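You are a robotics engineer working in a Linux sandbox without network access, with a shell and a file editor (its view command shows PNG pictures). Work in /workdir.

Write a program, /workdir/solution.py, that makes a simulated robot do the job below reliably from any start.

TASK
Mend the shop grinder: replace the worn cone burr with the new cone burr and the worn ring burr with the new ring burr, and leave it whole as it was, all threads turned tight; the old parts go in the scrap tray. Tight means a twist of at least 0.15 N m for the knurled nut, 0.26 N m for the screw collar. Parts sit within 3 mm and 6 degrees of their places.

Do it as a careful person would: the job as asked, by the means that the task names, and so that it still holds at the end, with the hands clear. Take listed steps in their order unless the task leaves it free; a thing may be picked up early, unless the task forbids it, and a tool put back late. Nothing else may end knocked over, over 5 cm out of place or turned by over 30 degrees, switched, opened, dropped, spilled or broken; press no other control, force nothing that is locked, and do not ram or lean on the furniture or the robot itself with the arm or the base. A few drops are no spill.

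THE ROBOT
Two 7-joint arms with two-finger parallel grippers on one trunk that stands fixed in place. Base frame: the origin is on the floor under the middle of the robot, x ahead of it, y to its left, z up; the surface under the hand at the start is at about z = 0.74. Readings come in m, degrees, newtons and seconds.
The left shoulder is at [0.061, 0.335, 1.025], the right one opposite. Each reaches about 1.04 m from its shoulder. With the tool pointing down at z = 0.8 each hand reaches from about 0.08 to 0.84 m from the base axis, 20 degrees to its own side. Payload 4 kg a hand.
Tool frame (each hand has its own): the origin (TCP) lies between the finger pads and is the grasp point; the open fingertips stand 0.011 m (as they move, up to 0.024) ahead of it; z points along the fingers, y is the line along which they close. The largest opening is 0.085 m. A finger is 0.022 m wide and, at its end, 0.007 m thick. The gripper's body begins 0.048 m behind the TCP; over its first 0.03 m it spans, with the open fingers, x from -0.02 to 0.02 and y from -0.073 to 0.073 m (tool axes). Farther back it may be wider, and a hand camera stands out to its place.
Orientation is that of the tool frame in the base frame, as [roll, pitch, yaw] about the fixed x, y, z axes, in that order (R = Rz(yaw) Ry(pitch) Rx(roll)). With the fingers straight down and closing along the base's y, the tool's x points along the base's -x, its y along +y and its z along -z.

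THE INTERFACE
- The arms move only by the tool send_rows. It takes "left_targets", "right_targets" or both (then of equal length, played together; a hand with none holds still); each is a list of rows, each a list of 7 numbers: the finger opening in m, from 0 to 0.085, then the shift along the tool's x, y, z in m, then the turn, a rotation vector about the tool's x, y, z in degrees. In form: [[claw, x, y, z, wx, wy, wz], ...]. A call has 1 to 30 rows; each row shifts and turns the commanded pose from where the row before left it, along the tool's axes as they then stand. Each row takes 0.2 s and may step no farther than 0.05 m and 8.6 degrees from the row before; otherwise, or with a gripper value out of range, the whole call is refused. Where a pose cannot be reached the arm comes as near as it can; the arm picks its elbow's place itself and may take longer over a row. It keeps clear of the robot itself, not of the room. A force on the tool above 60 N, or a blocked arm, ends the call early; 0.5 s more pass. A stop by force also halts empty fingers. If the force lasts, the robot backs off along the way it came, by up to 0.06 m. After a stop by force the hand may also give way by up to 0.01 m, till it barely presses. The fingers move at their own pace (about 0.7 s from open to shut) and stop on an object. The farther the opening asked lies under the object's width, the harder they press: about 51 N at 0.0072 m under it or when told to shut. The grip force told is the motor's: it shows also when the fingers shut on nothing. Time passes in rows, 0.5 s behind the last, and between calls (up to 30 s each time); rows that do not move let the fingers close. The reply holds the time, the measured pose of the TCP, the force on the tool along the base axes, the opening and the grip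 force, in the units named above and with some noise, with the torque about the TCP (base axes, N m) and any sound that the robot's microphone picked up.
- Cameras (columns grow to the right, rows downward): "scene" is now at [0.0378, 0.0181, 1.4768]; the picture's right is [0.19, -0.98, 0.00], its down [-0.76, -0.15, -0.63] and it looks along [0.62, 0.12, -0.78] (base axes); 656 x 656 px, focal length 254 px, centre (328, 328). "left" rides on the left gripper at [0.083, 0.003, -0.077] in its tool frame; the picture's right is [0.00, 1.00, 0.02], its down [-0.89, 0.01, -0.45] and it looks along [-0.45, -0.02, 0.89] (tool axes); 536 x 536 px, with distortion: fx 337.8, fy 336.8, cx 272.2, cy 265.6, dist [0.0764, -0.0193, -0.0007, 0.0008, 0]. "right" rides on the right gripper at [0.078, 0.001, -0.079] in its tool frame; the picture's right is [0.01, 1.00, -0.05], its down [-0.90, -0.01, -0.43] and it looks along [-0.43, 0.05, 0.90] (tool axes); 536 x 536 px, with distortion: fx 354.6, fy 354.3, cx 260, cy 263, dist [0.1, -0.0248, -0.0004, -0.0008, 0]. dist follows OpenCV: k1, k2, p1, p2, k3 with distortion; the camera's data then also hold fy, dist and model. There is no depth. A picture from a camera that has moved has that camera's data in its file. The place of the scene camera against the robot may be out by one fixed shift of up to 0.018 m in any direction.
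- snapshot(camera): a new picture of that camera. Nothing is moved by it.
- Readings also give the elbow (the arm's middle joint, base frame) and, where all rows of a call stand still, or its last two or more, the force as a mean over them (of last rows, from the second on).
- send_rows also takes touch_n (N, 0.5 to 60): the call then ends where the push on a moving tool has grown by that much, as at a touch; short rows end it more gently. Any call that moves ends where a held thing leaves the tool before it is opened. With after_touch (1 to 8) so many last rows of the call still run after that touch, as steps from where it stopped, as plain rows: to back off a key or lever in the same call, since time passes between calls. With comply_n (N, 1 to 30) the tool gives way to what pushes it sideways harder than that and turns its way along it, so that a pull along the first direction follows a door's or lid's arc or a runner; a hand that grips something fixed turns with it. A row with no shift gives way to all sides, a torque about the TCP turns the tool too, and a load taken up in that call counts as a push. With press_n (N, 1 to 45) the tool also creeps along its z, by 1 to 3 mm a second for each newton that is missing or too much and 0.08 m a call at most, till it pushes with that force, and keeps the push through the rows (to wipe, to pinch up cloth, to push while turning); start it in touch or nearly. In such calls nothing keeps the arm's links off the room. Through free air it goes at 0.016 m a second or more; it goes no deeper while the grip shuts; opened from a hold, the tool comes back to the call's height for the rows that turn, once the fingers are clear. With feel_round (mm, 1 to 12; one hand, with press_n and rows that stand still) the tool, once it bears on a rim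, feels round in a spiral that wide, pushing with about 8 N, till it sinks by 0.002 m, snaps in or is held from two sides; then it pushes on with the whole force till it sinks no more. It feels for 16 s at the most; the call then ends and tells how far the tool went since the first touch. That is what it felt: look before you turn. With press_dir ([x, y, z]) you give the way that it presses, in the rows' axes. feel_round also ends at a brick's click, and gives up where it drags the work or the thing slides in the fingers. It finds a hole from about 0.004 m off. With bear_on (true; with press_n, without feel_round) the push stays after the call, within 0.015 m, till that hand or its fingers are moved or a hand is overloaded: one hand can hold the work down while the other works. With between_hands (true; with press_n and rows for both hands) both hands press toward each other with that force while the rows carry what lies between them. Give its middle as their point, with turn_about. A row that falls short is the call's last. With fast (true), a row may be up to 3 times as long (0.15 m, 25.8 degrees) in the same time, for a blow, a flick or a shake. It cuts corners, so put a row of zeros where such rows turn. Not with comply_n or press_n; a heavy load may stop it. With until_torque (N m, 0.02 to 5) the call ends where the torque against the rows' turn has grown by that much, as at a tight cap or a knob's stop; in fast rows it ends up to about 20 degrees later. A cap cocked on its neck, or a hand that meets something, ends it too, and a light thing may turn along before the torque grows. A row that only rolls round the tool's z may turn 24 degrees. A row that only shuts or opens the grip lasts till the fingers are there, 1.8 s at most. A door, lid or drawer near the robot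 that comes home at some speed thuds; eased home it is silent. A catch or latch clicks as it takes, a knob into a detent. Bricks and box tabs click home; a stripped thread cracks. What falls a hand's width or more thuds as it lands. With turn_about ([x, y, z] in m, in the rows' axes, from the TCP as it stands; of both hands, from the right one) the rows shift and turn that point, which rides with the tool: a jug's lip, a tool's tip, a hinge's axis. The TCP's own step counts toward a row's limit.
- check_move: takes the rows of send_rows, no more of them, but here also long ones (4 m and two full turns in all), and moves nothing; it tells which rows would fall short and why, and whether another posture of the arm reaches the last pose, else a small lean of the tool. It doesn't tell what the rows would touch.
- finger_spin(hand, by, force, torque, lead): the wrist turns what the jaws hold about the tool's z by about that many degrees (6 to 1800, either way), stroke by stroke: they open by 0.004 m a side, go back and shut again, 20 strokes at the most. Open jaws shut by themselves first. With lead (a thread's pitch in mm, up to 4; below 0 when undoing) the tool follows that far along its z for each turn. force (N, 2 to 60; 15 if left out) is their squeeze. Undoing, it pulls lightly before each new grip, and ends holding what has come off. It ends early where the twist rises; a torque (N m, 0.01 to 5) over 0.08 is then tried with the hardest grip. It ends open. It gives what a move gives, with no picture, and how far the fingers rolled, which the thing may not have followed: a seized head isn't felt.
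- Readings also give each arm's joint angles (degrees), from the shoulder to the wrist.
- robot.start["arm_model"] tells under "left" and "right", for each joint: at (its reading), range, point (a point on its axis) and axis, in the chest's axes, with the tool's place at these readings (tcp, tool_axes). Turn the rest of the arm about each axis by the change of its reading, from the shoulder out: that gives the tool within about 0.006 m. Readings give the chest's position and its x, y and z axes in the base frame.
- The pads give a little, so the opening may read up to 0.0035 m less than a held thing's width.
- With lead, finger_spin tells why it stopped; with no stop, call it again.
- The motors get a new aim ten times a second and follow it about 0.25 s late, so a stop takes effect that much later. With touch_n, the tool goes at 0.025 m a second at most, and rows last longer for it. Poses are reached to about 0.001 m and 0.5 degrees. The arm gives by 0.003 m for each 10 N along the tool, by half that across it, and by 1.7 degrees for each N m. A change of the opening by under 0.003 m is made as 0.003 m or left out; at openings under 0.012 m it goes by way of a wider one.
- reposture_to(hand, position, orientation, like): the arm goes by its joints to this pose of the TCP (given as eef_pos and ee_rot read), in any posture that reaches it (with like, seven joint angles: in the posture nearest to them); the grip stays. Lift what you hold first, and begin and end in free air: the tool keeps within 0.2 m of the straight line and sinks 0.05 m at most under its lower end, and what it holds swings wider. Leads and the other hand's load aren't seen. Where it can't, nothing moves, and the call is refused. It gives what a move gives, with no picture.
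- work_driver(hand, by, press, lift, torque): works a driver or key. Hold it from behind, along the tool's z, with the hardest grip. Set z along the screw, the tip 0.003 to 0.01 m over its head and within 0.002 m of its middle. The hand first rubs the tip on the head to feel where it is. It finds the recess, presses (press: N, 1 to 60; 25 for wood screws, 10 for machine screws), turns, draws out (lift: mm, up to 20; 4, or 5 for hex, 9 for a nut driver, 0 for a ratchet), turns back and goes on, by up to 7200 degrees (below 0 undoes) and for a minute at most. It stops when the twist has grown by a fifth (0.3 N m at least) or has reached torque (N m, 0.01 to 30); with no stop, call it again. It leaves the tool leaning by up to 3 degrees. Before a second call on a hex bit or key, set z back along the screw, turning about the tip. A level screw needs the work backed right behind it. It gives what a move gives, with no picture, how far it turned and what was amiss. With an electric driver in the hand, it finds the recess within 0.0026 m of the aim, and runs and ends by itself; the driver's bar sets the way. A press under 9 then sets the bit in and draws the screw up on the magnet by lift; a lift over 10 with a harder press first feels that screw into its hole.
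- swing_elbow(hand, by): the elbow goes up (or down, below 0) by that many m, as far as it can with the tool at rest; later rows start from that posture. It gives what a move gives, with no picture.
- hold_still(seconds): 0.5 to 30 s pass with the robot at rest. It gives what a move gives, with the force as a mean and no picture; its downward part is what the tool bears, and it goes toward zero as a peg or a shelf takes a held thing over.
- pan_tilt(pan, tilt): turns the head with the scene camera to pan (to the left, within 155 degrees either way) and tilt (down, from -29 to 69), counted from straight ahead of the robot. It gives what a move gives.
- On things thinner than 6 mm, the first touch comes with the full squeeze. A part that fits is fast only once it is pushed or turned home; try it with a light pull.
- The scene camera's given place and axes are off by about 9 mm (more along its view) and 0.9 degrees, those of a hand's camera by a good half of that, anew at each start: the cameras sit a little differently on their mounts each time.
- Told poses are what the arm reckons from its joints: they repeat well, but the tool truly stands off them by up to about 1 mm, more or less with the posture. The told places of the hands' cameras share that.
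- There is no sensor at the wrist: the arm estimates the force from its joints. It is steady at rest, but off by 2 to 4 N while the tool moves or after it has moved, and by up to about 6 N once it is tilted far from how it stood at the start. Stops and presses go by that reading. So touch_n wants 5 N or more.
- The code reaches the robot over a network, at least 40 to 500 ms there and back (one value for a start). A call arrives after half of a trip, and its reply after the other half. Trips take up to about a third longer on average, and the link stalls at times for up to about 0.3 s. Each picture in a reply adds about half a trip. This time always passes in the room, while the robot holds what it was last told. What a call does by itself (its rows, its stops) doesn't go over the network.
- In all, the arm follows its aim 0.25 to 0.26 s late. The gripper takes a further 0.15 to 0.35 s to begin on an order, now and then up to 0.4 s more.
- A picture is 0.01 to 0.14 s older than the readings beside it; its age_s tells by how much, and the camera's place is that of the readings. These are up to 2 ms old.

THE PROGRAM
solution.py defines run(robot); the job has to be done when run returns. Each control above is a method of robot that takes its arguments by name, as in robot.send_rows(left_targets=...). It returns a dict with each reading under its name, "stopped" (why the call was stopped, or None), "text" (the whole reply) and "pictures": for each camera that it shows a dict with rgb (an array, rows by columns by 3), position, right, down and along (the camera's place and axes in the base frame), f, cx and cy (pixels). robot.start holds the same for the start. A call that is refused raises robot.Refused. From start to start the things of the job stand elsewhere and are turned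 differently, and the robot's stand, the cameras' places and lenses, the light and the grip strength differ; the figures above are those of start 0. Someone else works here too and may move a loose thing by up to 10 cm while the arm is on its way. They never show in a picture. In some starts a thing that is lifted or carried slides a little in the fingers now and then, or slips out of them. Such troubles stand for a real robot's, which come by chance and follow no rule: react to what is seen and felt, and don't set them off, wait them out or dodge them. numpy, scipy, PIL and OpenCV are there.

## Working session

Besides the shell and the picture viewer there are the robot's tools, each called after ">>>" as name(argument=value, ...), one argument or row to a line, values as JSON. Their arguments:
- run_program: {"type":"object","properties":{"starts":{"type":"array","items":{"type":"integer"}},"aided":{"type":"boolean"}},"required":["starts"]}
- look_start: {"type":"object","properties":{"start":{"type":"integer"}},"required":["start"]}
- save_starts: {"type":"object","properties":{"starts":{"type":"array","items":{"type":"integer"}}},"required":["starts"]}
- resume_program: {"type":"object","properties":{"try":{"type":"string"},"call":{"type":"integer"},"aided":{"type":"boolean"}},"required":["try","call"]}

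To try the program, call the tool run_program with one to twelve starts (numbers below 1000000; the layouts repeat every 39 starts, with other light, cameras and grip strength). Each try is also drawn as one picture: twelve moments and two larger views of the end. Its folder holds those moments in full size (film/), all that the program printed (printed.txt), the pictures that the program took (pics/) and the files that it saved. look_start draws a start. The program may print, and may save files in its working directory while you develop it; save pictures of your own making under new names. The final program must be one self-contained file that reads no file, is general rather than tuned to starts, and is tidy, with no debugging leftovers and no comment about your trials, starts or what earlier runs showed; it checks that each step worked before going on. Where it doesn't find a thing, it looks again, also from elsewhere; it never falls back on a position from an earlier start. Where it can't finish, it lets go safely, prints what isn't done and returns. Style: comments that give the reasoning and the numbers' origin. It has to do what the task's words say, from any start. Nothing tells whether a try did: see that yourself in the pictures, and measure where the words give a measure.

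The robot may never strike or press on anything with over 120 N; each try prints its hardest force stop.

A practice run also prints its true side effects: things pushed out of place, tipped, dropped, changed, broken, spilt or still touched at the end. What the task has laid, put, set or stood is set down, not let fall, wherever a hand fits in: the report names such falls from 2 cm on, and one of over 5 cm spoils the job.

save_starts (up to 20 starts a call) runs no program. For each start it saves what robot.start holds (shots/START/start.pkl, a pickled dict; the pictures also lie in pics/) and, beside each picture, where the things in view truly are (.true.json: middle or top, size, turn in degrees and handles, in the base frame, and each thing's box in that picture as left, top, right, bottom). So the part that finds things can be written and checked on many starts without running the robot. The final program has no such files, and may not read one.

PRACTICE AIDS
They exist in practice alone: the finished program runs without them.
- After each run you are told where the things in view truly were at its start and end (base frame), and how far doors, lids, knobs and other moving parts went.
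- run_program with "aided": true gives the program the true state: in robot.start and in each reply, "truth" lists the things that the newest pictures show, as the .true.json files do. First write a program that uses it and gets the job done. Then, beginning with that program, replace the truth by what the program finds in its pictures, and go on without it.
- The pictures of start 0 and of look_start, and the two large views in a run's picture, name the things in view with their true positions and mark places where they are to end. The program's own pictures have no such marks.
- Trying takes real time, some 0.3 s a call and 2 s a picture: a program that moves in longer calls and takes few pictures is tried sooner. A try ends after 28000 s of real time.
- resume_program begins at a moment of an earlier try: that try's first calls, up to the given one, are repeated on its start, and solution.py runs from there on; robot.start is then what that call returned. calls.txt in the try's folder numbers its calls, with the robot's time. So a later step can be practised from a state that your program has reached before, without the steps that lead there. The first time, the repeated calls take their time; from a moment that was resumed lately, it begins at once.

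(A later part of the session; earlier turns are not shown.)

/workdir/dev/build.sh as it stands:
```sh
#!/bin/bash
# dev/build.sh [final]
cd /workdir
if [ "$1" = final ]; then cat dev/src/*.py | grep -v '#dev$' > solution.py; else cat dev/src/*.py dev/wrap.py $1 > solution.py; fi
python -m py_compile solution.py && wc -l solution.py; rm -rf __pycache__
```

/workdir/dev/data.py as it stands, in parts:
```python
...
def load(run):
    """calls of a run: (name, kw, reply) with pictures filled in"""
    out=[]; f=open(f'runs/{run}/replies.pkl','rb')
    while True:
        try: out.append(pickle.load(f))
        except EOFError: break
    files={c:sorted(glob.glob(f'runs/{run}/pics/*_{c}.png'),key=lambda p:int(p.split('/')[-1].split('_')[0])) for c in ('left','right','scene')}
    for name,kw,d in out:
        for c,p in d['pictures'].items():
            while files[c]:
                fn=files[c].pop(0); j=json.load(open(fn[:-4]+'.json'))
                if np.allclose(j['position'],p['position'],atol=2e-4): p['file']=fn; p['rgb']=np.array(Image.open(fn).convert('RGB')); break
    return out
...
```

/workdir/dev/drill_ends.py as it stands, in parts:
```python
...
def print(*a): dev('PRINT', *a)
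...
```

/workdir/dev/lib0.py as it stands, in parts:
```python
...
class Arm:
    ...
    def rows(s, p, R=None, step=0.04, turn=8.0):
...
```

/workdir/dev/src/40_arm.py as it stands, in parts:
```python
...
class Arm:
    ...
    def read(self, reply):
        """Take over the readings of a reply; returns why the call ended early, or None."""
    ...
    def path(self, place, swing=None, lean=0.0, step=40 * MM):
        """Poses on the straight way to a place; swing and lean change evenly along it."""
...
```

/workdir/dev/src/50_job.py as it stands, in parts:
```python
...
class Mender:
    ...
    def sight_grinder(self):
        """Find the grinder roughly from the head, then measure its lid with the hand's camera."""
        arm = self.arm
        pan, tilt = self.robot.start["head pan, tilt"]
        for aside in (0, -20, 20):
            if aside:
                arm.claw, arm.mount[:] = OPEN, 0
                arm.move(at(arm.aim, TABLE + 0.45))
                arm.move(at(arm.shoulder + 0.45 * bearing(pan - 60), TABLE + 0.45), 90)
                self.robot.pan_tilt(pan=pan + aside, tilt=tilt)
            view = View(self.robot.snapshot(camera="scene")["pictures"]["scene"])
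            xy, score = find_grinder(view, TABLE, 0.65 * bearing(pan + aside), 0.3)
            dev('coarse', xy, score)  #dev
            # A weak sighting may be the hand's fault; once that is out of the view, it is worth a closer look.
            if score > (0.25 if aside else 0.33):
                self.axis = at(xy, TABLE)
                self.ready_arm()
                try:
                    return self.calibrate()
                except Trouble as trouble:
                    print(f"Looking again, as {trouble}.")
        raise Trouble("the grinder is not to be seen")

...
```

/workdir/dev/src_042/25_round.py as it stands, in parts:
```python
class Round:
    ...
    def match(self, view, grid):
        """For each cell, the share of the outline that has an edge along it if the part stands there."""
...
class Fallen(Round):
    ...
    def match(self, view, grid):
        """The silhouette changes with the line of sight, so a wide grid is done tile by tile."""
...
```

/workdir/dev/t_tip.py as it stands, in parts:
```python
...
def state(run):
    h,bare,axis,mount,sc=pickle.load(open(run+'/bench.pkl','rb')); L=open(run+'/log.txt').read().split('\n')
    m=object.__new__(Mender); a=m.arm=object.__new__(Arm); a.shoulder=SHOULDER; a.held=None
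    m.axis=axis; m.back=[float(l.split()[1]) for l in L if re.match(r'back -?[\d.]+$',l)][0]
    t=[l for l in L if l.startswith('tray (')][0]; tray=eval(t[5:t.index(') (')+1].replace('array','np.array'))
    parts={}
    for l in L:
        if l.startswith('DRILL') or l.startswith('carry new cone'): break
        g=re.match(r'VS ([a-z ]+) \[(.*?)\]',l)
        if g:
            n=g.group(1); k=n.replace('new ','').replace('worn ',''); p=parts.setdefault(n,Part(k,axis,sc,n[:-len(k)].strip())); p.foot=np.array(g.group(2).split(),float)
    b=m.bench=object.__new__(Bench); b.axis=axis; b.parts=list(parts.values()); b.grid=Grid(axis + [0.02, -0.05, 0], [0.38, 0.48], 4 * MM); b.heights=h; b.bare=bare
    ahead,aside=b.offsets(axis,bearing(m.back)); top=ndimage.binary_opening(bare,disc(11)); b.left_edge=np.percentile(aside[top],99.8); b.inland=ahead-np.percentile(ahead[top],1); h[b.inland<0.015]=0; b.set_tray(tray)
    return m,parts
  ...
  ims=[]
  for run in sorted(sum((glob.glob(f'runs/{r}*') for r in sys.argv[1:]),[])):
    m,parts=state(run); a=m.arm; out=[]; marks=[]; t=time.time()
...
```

```bash
cd /workdir && python dev/drl.py 045 2000
```

```text
== runs/045_start201/log.txt

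639:nut 0 [0:f78] p300/0 g-0.5 s-0 g-0.5 |R . [90:s77 f39] p76/0 g0.0 s0 [90:s81 f39] p180/0 g-1.1 s-0 g-1.1 [0:f78 s51] p195/0 g0.5 s0 924:done nut 0 0 
925:new cone burr 0 [0:f90] p120/0 g0.2 s0 g0.2 |R . . [101:s46 t26 f21] p75/0 g0.9 s0 [100:s53 t34 f34] p195/0 g7.4 s-0 g7.4 [0:f81 t41 s35] p165/0 g-0.1 s1 1233:done new cone burr 0 0 
1234:new ring burr 0 [0:f91] p180/0 g-0.8 1264:failed new ring burr there is no room to stand up the new ring burr 
1293:spacer 0 [0:f74] p105/0 g0.4 1324:failed spacer there is no room to stand up the spacer 
1351:collar 0 [0:f81] p180/0 g-0.7 1380:failed collar there is no room to stand up the collar
== runs/045_start209/log.txt

659:nut 0 [0:f80] p195/0 g-0.9 s0 g-0.9 722:failed nut the arm was stopped (stopped in row 25 (left hand): the arm was blocked (upper arm on something outside); the commanded pose is now the measured one) 
778:new cone burr 0 [0:f88] p180/16 g-0.0 s1 [0:f69] p120/0 g-0.4 s1 g-0.4 |R . [101:s44 t23 f21] p225/0 g3.6 s2 . p147/0 g7.7 s2 g7.7 [0:f81 s28 t23] p180/0 g-0.4 s1 1112:done new cone burr 0 0 
1113:new ring burr 0 [0:f86] p255/0 g-0.3 s0 g-0.9 |R . [90:s53 t23 f22] p225/0 g0.7 s0 [90:s43 f23 t21] p147/0 g0.0 s2 g0.0 [0:f77 t37 s27] p120/0 g-0.3 s1 1399:done new ring burr 0 0 
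1400:spacer 0 [0:f68] p105/0 g0.4 1434:failed spacer there is no room to stand up the spacer 
1461:collar 0 [0:f72] p150/0 g-0.2 1491:failed collar there is no room to stand up the collar
== runs/045_start234/log.txt

646:nut 0 [0:f82] p195/0 g-0.8 s0 g-0.8 |R . [90:s75 f33] p61/15 [90:s77 f37] p151/0 g-0.8 s-0 g-0.8 [0:f74 s47] p180/0 g0.8 s0 917:done nut 0 0 
918:new cone burr 0 [0:f65] p255/0 g0.1 s1 g0.1 |R . [101:s54 t21 f21] p160/0 [101:s52 t23 f23] p250/0 g7.7 s-0 g7.4 [0:f72 s30 t26] p255/0 g0.1 s0 1175:done new cone burr 0 0 
1176:new ring burr 0 [0:f75] p105/0 g-7.6 g-7.6 . [0:f70] p165/0 g-0.4 s1 g-0.4 1297:failed new ring burr the arm was stopped (stopped in row 25 (left hand): the arm was blocked (upper arm on something outside); the commanded pose is now the measured one) 
1364:spacer 0 [0:f78] p105/0 g0.3 s0 g-8.5 |R . [0:f76 s39] p240/0 g0.3 s-0 1519:done spacer 0 0 
1520:collar 0 [0:f76] p165/0 g-0.2 s0 g-0.2 |R . [99:s65 f21 t19] p137/0 g-0.3 s0 . [180:t74 f50 s35] p210/0 g8.7 s0 g8.7 [99:s46 f19 t17] p223/0 g7.4 s-0 g7.8 [0:f71 t29 s27] p180/0 g0.2 s-0 1892:done collar 0 0
== runs/045_start242/log.txt

651:nut 0 [0:f84] p105/0 g-0.9 s-0 g-0.6 |R . [90:s72 f40] p152/0 g0.0 s-2 [90:s74 f40] p242/0 g-0.9 s-2 g-0.6 [180:f81 s53] p240/0 g-0.6 s-1 932:done nut 0 180 
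933:new cone burr 0 [0:f79] p225/0 g0.3 s-0 g-0.2 |R . . . p164/0 g0.8 s-0 [101:s48 t26 f25] p105/0 g7.1 s-0 g7.1 [0:f85 t35 s33] p225/0 g0.3 s-0 1226:done new cone burr 0 0 
1227:new ring burr 0 [0:f89] p60/0 g-0.8 s-1 g-0.8 |R . . [90:s55 t17 f17] p180/15 g-0.3 s0 [90:s50 f23 t20] p90/0 g0.0 s0 g0.0 [0:f83 t41 s27] p90/0 g0.3 s-0 1526:done new ring burr 0 0 
1527:spacer 0 [0:f73] p180/0 g-1.0 1560:failed spacer there is no room to stand up the spacer 
1588:collar 0 . [0:f83] p240/0 g-0.5 s-0 g-0.5 |R . [99:s65 f21 t17] p150/0 g0.0 s-2 [99:s63 f20 t16] p240/0 g8.1 s0 g7.9 [0:f82 s29 t27] p150/0 g0.3 s-0 1892:done collar 0 0
```

```bash
cd /workdir && cat dev/data.py | head -30; cat > dev/t_tilt.py <<'EOF'
import sys,re,glob; sys.path.insert(0,'dev')
from data import *
for run in sorted(sum((glob.glob(f'runs/{r}*') for r in sys.argv[1:]),[])):
    L=open(run+'/log.txt').read().split('\n'); C=[]
    f=open(run+'/replies.pkl','rb')
    while True:
        try: C.append(pickle.load(f))
        except EOFError: break
    h,bare,axis,mount,sc=pickle.load(open(run+'/bench.pkl','rb')); back=[float(l.split()[1]) for l in L if re.match(r'back -?[\d.]+$',l)][0]
    left=np.array([-np.sin(np.radians(back)),np.cos(np.radians(back)),0])
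    print(run,'shoulder',round((np.array([.061,.335,1])-axis)@left,3))
    for i,l in enumerate(L):
        if l.startswith('tip ['):
            j=next((k for k in range(i,i+40) if L[k].startswith(('set ','DRILL'))),None)
            if j is None or L[j].startswith('DRILL'): continue
            ns=[int(x.split()[0]) for x in L[j:j+40] if re.match(r'  \d+ send',x)][:7]
            if not any(x.startswith('grip') for x in L[j:j+12]): continue
            sel=[ns[1],ns[2],ns[5]]
            print(' ',re.sub(r'(\.\d\d)\d+',r'\1',l),'|',*[f"{(np.array(C[n][2]['left_elbow'])-axis)@left:.2f}/{C[n][2]['left_joint angles'][2]:.0f}" for n in sel],'BLOCK' if 'blocked' in (C[sel[2]][2].get('stopped') or '') else '')
EOF
python dev/t_tilt.py 045
```

```text
import pickle, glob, json, numpy as np
from PIL import Image
def load(run):
    """calls of a run: (name, kw, reply) with pictures filled in"""
    out=[]; f=open(f'runs/{run}/replies.pkl','rb')
    while True:
        try: out.append(pickle.load(f))
        except EOFError: break
    files={c:sorted(glob.glob(f'runs/{run}/pics/*_{c}.png'),key=lambda p:int(p.split('/')[-1].split('_')[0])) for c in ('left','right','scene')}
    for name,kw,d in out:
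        for c,p in d['pictures'].items():
            while files[c]:
                fn=files[c].pop(0); j=json.load(open(fn[:-4]+'.json'))
                if np.allclose(j['position'],p['position'],atol=2e-4): p['file']=fn; p['rgb']=np.array(Image.open(fn).convert('RGB')); break
    return out
def truths(calls):
    T={}
    for _,_,d in calls:
        for t in d.get('truth') or []:
            if 'centre' in t: T[t['name']]=t
    return T
runs/045_start201 shoulder 0.198
  tip [0.48 0.11 0.74] 165.0 38 -0.00 | 0.07/-3 -0.02/1 0.19/-22 
  tip [0.48 0.09 0.74] 180.0 29 0.00 | -0.00/17 0.10/-13 -0.05/22 
  tip [0.48 0.11 0.74] 165.0 38 -0.00 | 0.03/10 0.24/-33 -0.05/17 
  tip [0.48 0.11 0.74] 195.0 29 -0.00 | 0.04/7 0.03/4 0.02/16 
runs/045_start209 shoulder 0.159
  tip [0.45 0.07 0.73] 315.0 38 -0.00 | -0.02/15 -0.16/29 0.28/-42 BLOCK
  tip [0.45 0.07 0.73] 315.0 38 -0.00 | -0.07/35 -0.19/46 0.14/1 
  tip [0.45 0.07 0.73] 150.0 29 0.00 | 0.09/-21 -0.02/-16 0.19/-29 
  tip [0.45 0.08 0.73] 315.0 38 -0.00 | -0.08/36 0.15/-2 -0.18/44 
  tip [0.45 0.08 0.73] 150.0 29 0.00 | 0.07/-13 0.19/-28 -0.02/-10 
runs/045_start234 shoulder 0.151
  tip [0.42 0.06 0.73] 150.0 38 -0.00 | 0.07/-16 -0.06/-8 0.23/-32 
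  tip [0.42 0.06 0.73] 150.0 29 0.00 | -0.11/43 0.02/19 -0.17/47 
  tip [ 0.41 -0.02  0.73] 75.0 38 0.00 | 0.01/-15 -0.16/15 0.14/-32 
  tip [ 0.41 -0.02  0.73] 75.0 38 0.00 | -0.05/7 -0.21/39 0.07/-10 
  tip [0.42 0.06 0.73] 150.0 38 -0.00 | -0.01/13 -0.13/21 0.28/-47 BLOCK
  tip [ 0.40 -0.02  0.73] 75.0 38 0.00 | 0.01/-18 0.15/-38 0.17/-39 
  tip [ 0.44 -0.00  0.73] 45.0 38 0.01 | 0.06/-27 0.10/-37 -0.10/16 
  tip [ 0.44 -0.00  0.73] 45.0 38 0.01 | 0.00/-3 -0.18/45 0.04/-12 
  tip [ 0.44 -0.00  0.73] 45.0 38 0.01 | -0.01/-2 0.04/-13 -0.18/46 
runs/045_start242 shoulder 0.162
  tip [0.46 0.02 0.74] 60.0 38 0.01 | -0.03/-15 0.04/-30 -0.15/23 
  tip [0.46 0.02 0.74] 60.0 38 0.01 | -0.08/10 -0.20/46 -0.03/-2 
  tip [0.47 0.02 0.74] 75.0 38 0.01 | -0.03/-12 -0.17/18 0.07/-29 
  tip [0.45 0.02 0.74] 105.0 38 0.01 | -0.08/8 0.11/-25 -0.20/25 
  tip [0.48 0.02 0.74] 90.0 38 0.01 | -0.06/3 0.08/-21 -0.19/25 
  tip [0.48 0.02 0.74] 90.0 38 0.01 | -0.05/-2 -0.19/21 0.09/-23 
  tip [0.45 0.11 0.74] 60.0 38 0.01 | 0.08/-33 -0.10/-1 0.17/-44 
  tip [0.45 0.11 0.74] 60.0 38 0.01 | 0.03/-13 -0.17/35 0.12/-26 
```

```bash
cd /workdir && grep -n -B4 "blocked" runs/045_start234/log.txt | grep send | cut -c1-120; cat > solution.py <<'EOF'
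def run(robot):
    def show(tag, d): print(tag, d['left_eef_pos'], d['left_ee_rot'], d['left_elbow'], d['left_joint angles'][2], d['clock'], (d.get('stopped') or '')[:90])
    show('start', robot.start)
    for k in range(5):
        show('tilt', robot.send_rows(left_targets=[[0.038, 0, 0, 0, 0, SIGN * 3, 0]] * 5))
        try:
            d = robot.swing_elbow(hand='left', by=0.05); show('elbow', d)
            if k in (0, 4): print([l for l in d['text'].split('\n') if not l.startswith(('left', 'right', 'chest', 'head', 'clock'))])
        except robot.Refused as e: print('refused', e)
    raise SystemExit
EOF
python - <<'EOF'
import pickle
f=open('/workdir/runs/045_start234/replies.pkl','rb'); n=0
while True:
    name,kw,d=pickle.load(f)
    if 'blocked' in (d.get('stopped') or ''): print(n,kw['left_targets'][0]); open('/workdir/solution.py','a').write(f"SIGN = {1 if kw['left_targets'][0][5]>0 else -1}\n"); break
    n+=1
EOF
```

```text
1291-  792 send n=1 c=38.0  t=1530.0 p=[0.432 0.0596 0.7719] r=[-179.5 38.1 -65.5] w=0.0456 g=36.5 F=[-2.5 -2.9 1.0] T=[
1293-  793 send n=3 c=38.0  t=1531.3 p=[0.4317 0.0598 0.7971] r=[-179.6 38.1 -65.5] w=0.0456 g=35.9 F=[-1.7 -3.6 -2.6] T
1295:  794 send n=25 c=38.0  t=1537.3 p=[0.4226 0.0797 0.7972] r=[-179.4 -35.4 -66.2] w=0.0456 g=36.3 F=[1.0 -0.4 -3.7] 
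794 [0.03798724070100301, -0.0009, -0.0, 0.0, 0.0, 3.04, 0.0]
```

>>> resume_program(
  try="045_start234",
  call=793,
  aided=true,
)

```text
start 234: the program ran to its end; ended at 1549 s after 10 calls; force stops 0; side effects: gr ring is still touched; picture: runs/046_start234/film.png
truly, at the start (base frame, m): new cone burr middle [0.427, -0.076, 0.752], turned 128.0 degrees; new ring burr middle [0.537, -0.068, 0.751], turned 138.0 degrees; bean hopper middle [0.6, 0.106, 0.939], turned -98.0 degrees; hopper lid middle [0.6, 0.106, 0.992], turned -98.0 degrees; screw collar middle [0.6, 0.106, 0.88], turned -98.0 degrees; scrap tray top [0.73, 0.3, 0.743], turned -81.0 degrees; outlet gate middle [0.414, -0.195, 0.782], turned -134.0 degrees; slotted block middle [0.414, -0.195, 0.751], turned -134.0 degrees
truly, at the end (base frame, m): new cone burr middle [0.633, 0.299, 0.752], turned 127.0 degrees; new ring burr middle [0.44, 0.043, 0.783], turned 160.0 degrees; bean hopper middle [0.646, -0.033, 0.783], turned -138.0 degrees; finger guard middle [0.646, -0.033, 0.782], turned -138.0 degrees; hopper lid middle [0.545, 0.276, 0.755], turned -82.0 degrees; knurled nut middle [0.637, 0.247, 0.748], turned -136.0 degrees; screw collar middle [0.471, 0.007, 0.764], turned 5.0 degrees; worn cone burr middle [0.736, 0.265, 0.756], turned -140.0 degrees; worn ring burr middle [0.727, 0.321, 0.755], turned -106.0 degrees; scrap tray top [0.73, 0.3, 0.743], turned -81.0 degrees; outlet gate middle [0.414, -0.195, 0.782], turned -134.0 degrees; slotted block middle [0.414, -0.195, 0.751], turned -134.0 degrees; white bush middle [0.523, -0.228, 0.753], turned -120.0 degrees; star knob middle [0.66, -0.244, 0.755], turned -58.0 degrees; scrap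 tray middle [0.73, 0.3, 0.754], turned -81.0 degrees; steel arm middle [0.522, -0.323, 0.753], turned -8.0 degrees
start [0.4317, 0.0598, 0.7973] [-179.6, 38.1, -65.5] [0.2869, 0.0291, 1.2109] 21.0 1531.3 
tilt [0.4314, 0.0597, 0.7969] [-179.6, 23.1, -65.6] [0.265, 0.065, 1.28] 20.5 1533.1 
elbow [0.432, 0.0599, 0.7971] [-179.6, 23.1, -65.6] [0.285, 0.0879, 1.2848] 10.8 1534.5 
[]
tilt [0.4317, 0.0598, 0.7975] [-179.6, 8.3, -65.7] [0.2711, 0.1379, 1.3341] 7.6 1536.3 
elbow [0.4315, 0.0598, 0.7972] [-179.6, 8.3, -65.8] [0.2711, 0.1379, 1.3341] 7.6 1537.3 
tilt [0.4314, 0.0607, 0.7968] [-179.5, -7.0, -65.8] [0.2698, 0.197, 1.364] -0.1 1539.1 
elbow [0.4315, 0.0604, 0.7968] [-179.5, -6.9, -65.8] [0.2698, 0.197, 1.364] 0.0 1540.2 
tilt [0.4313, 0.0604, 0.797] [-179.5, -22.1, -65.9] [0.3038, 0.2841, 1.3649] -20.5 1542.0 
elbow [0.4318, 0.0599, 0.7965] [-179.5, -22.0, -65.9] [0.2901, 0.257, 1.3699] -11.2 1544.3 
tilt [0.4316, 0.0589, 0.7977] [-178.2, -35.2, -67.3] [0.376, 0.4279, 1.2861] -52.8 1546.3 stopped in row 5 (left hand): the arm was blocked (upper arm on something outside); the co
elbow [0.4317, 0.0593, 0.7977] [-178.2, -35.1, -67.3] [0.3459, 0.36, 1.3319] -34.7 1549.3 
['the left upper arm leant on something, up to 25 N', 'hardest press of base, trunk or arm so far: 31 N', 'stops so far: 1']
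```

```bash
cd /workdir && dev/build.sh final >/dev/null && cat > dev/t_tilt2.py <<'EOF'
import sys,re,glob; sys.path.insert(0,'dev')
from data import *
from scipy.spatial.transform import Rotation as R
S=np.array([.061,.335,1.025]); rows=[]
for run in sorted(sum((glob.glob(f'runs/{r}*') for r in sys.argv[1:]),[])):
    L=open(run+'/log.txt').read().split('\n'); C=[]
    f=open(run+'/replies.pkl','rb')
    while True:
        try: C.append(pickle.load(f))
        except EOFError: break
    axis=pickle.load(open(run+'/bench.pkl','rb'))[2]; back=[float(l.split()[1]) for l in L if re.match(r'back -?[\d.]+$',l)][0]
    left=np.array([-np.sin(np.radians(back)),np.cos(np.radians(back)),0])
    for n,(name,kw,d) in enumerate(C):
        T=kw.get('left_targets')
        if T and len(T)>=9 and 2.5<abs(T[0][5])<3.4 and T[0][6]==0 and T[0][4]==0:
            z=R.from_euler('xyz',d['left_ee_rot'],degrees=True).as_matrix()[:,2]
            if z[2]<-0.95: continue
            w=np.array(d['left_eef_pos'])-0.31*z; o=w-S; far=np.linalg.norm(o); u=o/far; up=np.array([0,0,1])-u[2]*u; up/=np.linalg.norm(up)
            a=(far**2+0.421**2-0.314**2)/(2*far); e=S+a*u+np.sqrt(max(0.421**2-a*a,0))*up; fo=(w-e)/np.linalg.norm(w-e)
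            E=np.array(d['left_elbow'])
            rows.append((round(np.degrees(np.arccos(fo@z))),d['left_joint angles'][5],round(far,2),round((e-axis)@left,2),round((E-axis)@left,2),round(((w+S)/2-axis)@left,2),round((np.array(C[n-1][2]['left_elbow'])-axis)@left,2),'L' if z@left<0 else 'R'))
m=C[0][2]['arm_model']['left']; print({k:v for k,v in m.items() if k in('range',)} or [j['range'] for j in (m['joints'] if 'joints' in m else m)])
print(np.linalg.norm(E-S),np.linalg.norm(E-w))
print('bend q6 far upright actual mid before')
for r in sorted(rows):
    if r[-1]=='L': print(*r)
EOF
python dev/t_tilt2.py 045 027
```

```text
{'range': [[-175.0, 175.0], [-126.0, 126.0], [-175.0, 175.0], [2.0, 145.0], [-175.0, 175.0], [-117.0, 117.0], [-175.0, 175.0]]}
0.41965610921324625 0.3140029888711444
bend q6 far upright actual mid before
16 -12.0 0.33 0.05 0.02 0.1 0.03 L
18 -19.4 0.33 0.06 0.1 0.11 -0.0 L
20 -5.8 0.35 0.09 0.19 0.11 0.07 L
20 -4.8 0.34 0.09 0.19 0.11 -0.01 L
23 34.2 0.33 0.08 0.02 0.11 -0.11 L
30 -16.0 0.3 0.11 0.28 0.13 -0.12 L
32 2.5 0.36 0.12 0.28 0.14 -0.15 L
34 1.5 0.39 -0.02 0.12 0.05 -0.1 L
34 20.4 0.32 0.15 0.28 0.15 0.06 L
35 -30.4 0.29 0.11 0.19 0.15 -0.02 L
35 -20.7 0.29 0.11 0.23 0.13 -0.06 L
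35 4.6 0.39 -0.01 0.13 0.05 -0.2 L
35 34.0 0.36 0.13 0.15 0.14 -0.08 L
35 35.9 0.36 0.13 0.14 0.14 -0.18 L
37 -32.7 0.29 0.11 0.24 0.15 0.03 L
42 22.0 0.46 0.13 0.29 0.15 0.03 L
42 23.5 0.46 0.13 0.28 0.15 0.03 L
42 26.3 0.46 0.13 0.25 0.15 0.0 L
43 26.3 0.46 0.13 0.27 0.15 -0.12 L
44 32.3 0.46 0.13 0.22 0.15 -0.15 L
44 35.4 0.46 0.14 0.2 0.15 -0.15 L
46 28.4 0.41 0.06 0.24 0.1 0.01 L
49 43.3 0.4 0.18 0.28 0.17 0.1 L
50 35.5 0.46 0.0 0.13 0.05 -0.18 L
51 39.9 0.49 0.02 0.11 0.06 -0.08 L
57 51.5 0.41 0.2 0.28 0.19 -0.15 L
57 62.2 0.42 0.2 0.17 0.19 -0.2 L
58 47.3 0.58 0.06 0.18 0.09 -0.0 L
58 47.5 0.5 0.02 0.17 0.05 -0.01 L
58 47.8 0.57 0.06 0.22 0.09 0.03 L
59 48.2 0.49 0.02 0.17 0.05 -0.14 L
59 56.9 0.49 0.02 0.04 0.05 -0.18 L
60 49.2 0.58 0.06 0.19 0.09 -0.14 L
63 54.0 0.54 0.0 0.14 0.04 -0.15 L
63 55.6 0.49 0.04 0.18 0.07 0.04 L
63 56.1 0.5 0.03 0.18 0.06 0.03 L
63 60.4 0.54 0.0 0.03 0.04 -0.19 L
64 57.2 0.51 0.03 0.17 0.06 0.02 L
64 57.2 0.56 0.01 0.08 0.04 -0.06 L
65 59.4 0.53 -0.01 0.14 0.03 0.01 L
66 59.1 0.54 0.01 0.15 0.05 0.01 L
66 59.4 0.56 0.02 0.09 0.04 -0.18 L
66 62.9 0.54 0.01 0.04 0.05 -0.06 L
67 61.6 0.53 -0.0 0.07 0.03 -0.16 L
68 61.3 0.54 0.02 0.12 0.05 -0.14 L
69 64.6 0.53 0.03 0.13 0.05 0.02 L
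69 67.6 0.54 0.02 0.04 0.05 -0.17 L
71 65.3 0.59 0.03 0.15 0.06 0.01 L
71 66.7 0.52 0.03 0.12 0.05 -0.16 L
74 71.4 0.59 0.04 0.07 0.06 -0.2 L
75 68.5 0.59 0.04 0.14 0.06 -0.15 L
75 70.0 0.61 -0.01 0.08 0.03 -0.03 L
76 70.4 0.61 -0.01 0.07 0.03 -0.03 L
76 72.0 0.61 -0.01 0.04 0.03 -0.06 L
77 70.9 0.62 -0.0 0.11 0.03 -0.0 L
77 71.8 0.61 -0.01 0.07 0.02 -0.16 L
78 73.0 0.62 0.0 0.08 0.03 -0.15 L
78 74.1 0.58 0.04 0.12 0.06 -0.14 L
78 74.8 0.6 -0.04 0.08 -0.0 0.01 L
79 73.8 0.62 0.0 0.08 0.03 -0.15 L
79 75.6 0.6 -0.05 -0.01 -0.01 -0.05 L
80 76.1 0.61 -0.05 0.02 -0.01 -0.04 L
80 76.2 0.58 0.04 0.17 0.06 -0.08 L
81 76.9 0.6 -0.04 0.02 -0.0 -0.15 L
81 77.0 0.6 -0.05 0.01 -0.01 -0.13 L
81 77.0 0.6 -0.04 0.06 -0.0 -0.12 L
81 77.5 0.6 -0.05 0.01 -0.01 -0.13 L
81 77.7 0.6 -0.04 0.01 -0.01 -0.14 L
81 78.4 0.6 -0.05 -0.0 -0.01 -0.14 L
82 77.1 0.64 0.06 0.12 0.08 -0.13 L
82 78.5 0.65 0.05 0.1 0.07 -0.15 L
84 80.6 0.64 -0.04 0.04 -0.0 -0.03 L
84 80.8 0.67 0.03 0.13 0.05 0.05 L
85 84.7 0.64 -0.03 -0.03 -0.0 -0.19 L
86 81.0 0.67 0.03 0.12 0.06 -0.11 L
87 82.1 0.67 0.03 0.12 0.05 -0.11 L
89 87.3 0.63 0.19 0.29 0.19 -0.09 L
89 87.5 0.67 -0.02 0.0 0.01 -0.07 L
90 88.1 0.63 0.2 0.28 0.2 -0.08 L
91 88.2 0.67 0.04 0.09 0.06 -0.13 L
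93 91.7 0.67 0.01 0.04 0.03 -0.01 L
95 93.2 0.67 0.01 0.1 0.03 0.06 L
98 96.3 0.67 0.01 0.04 0.03 -0.16 L
103 101.7 0.7 0.01 0.05 0.03 -0.14 L
```

```bash
cd /workdir && ls dev dev/src && grep -n "tipping_room" -r dev/src && wc -l dev/src/* solution.py
```

```text
dev:
__pycache__
build.sh
c1.py
data.py
drill.py
drill_ends.py
drill_lean.py
drl.py
ed.py
falls.py
final_038.py
final_042.py
inject.py
lay.py
lg.sh
lib0.py
lint.py
mont.py
p1.py
p10.py
p11.py
p2.py
p3.py
p4.py
p5.py
p6.py
p7.py
p8.py
p9.py
probe.py
replay.sh
src
src_020
src_022
src_024
src_030
src_032
src_038
src_042
sum.py
t_242.py
t_cal.py
t_cal2.py
t_elbow.py
t_fallen0.py
t_fallen1.py
t_find.py
t_hand.py
t_lay.py
t_lid.py
t_lid2.py
t_map.py
t_mask.py
t_moved.py
t_shape.py
t_slide.py
t_stage.py
t_tilt.py
t_tilt2.py
t_tip.py
t_wall.py
wrap.py

dev/src:
10_view.py
20_find.py
25_round.py
27_part.py
30_bench.py
40_arm.py
50_job.py
dev/src/50_job.py:432:    def tipping_room(self, spot, swing, tip):
dev/src/50_job.py:455:        ways = [(self.tipping_room(*way), *way)
   149 dev/src/10_view.py
    64 dev/src/20_find.py
   176 dev/src/25_round.py
    81 dev/src/27_part.py
   145 dev/src/30_bench.py
   229 dev/src/40_arm.py
   794 dev/src/50_job.py
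  1604 solution.py
  3242 total
```

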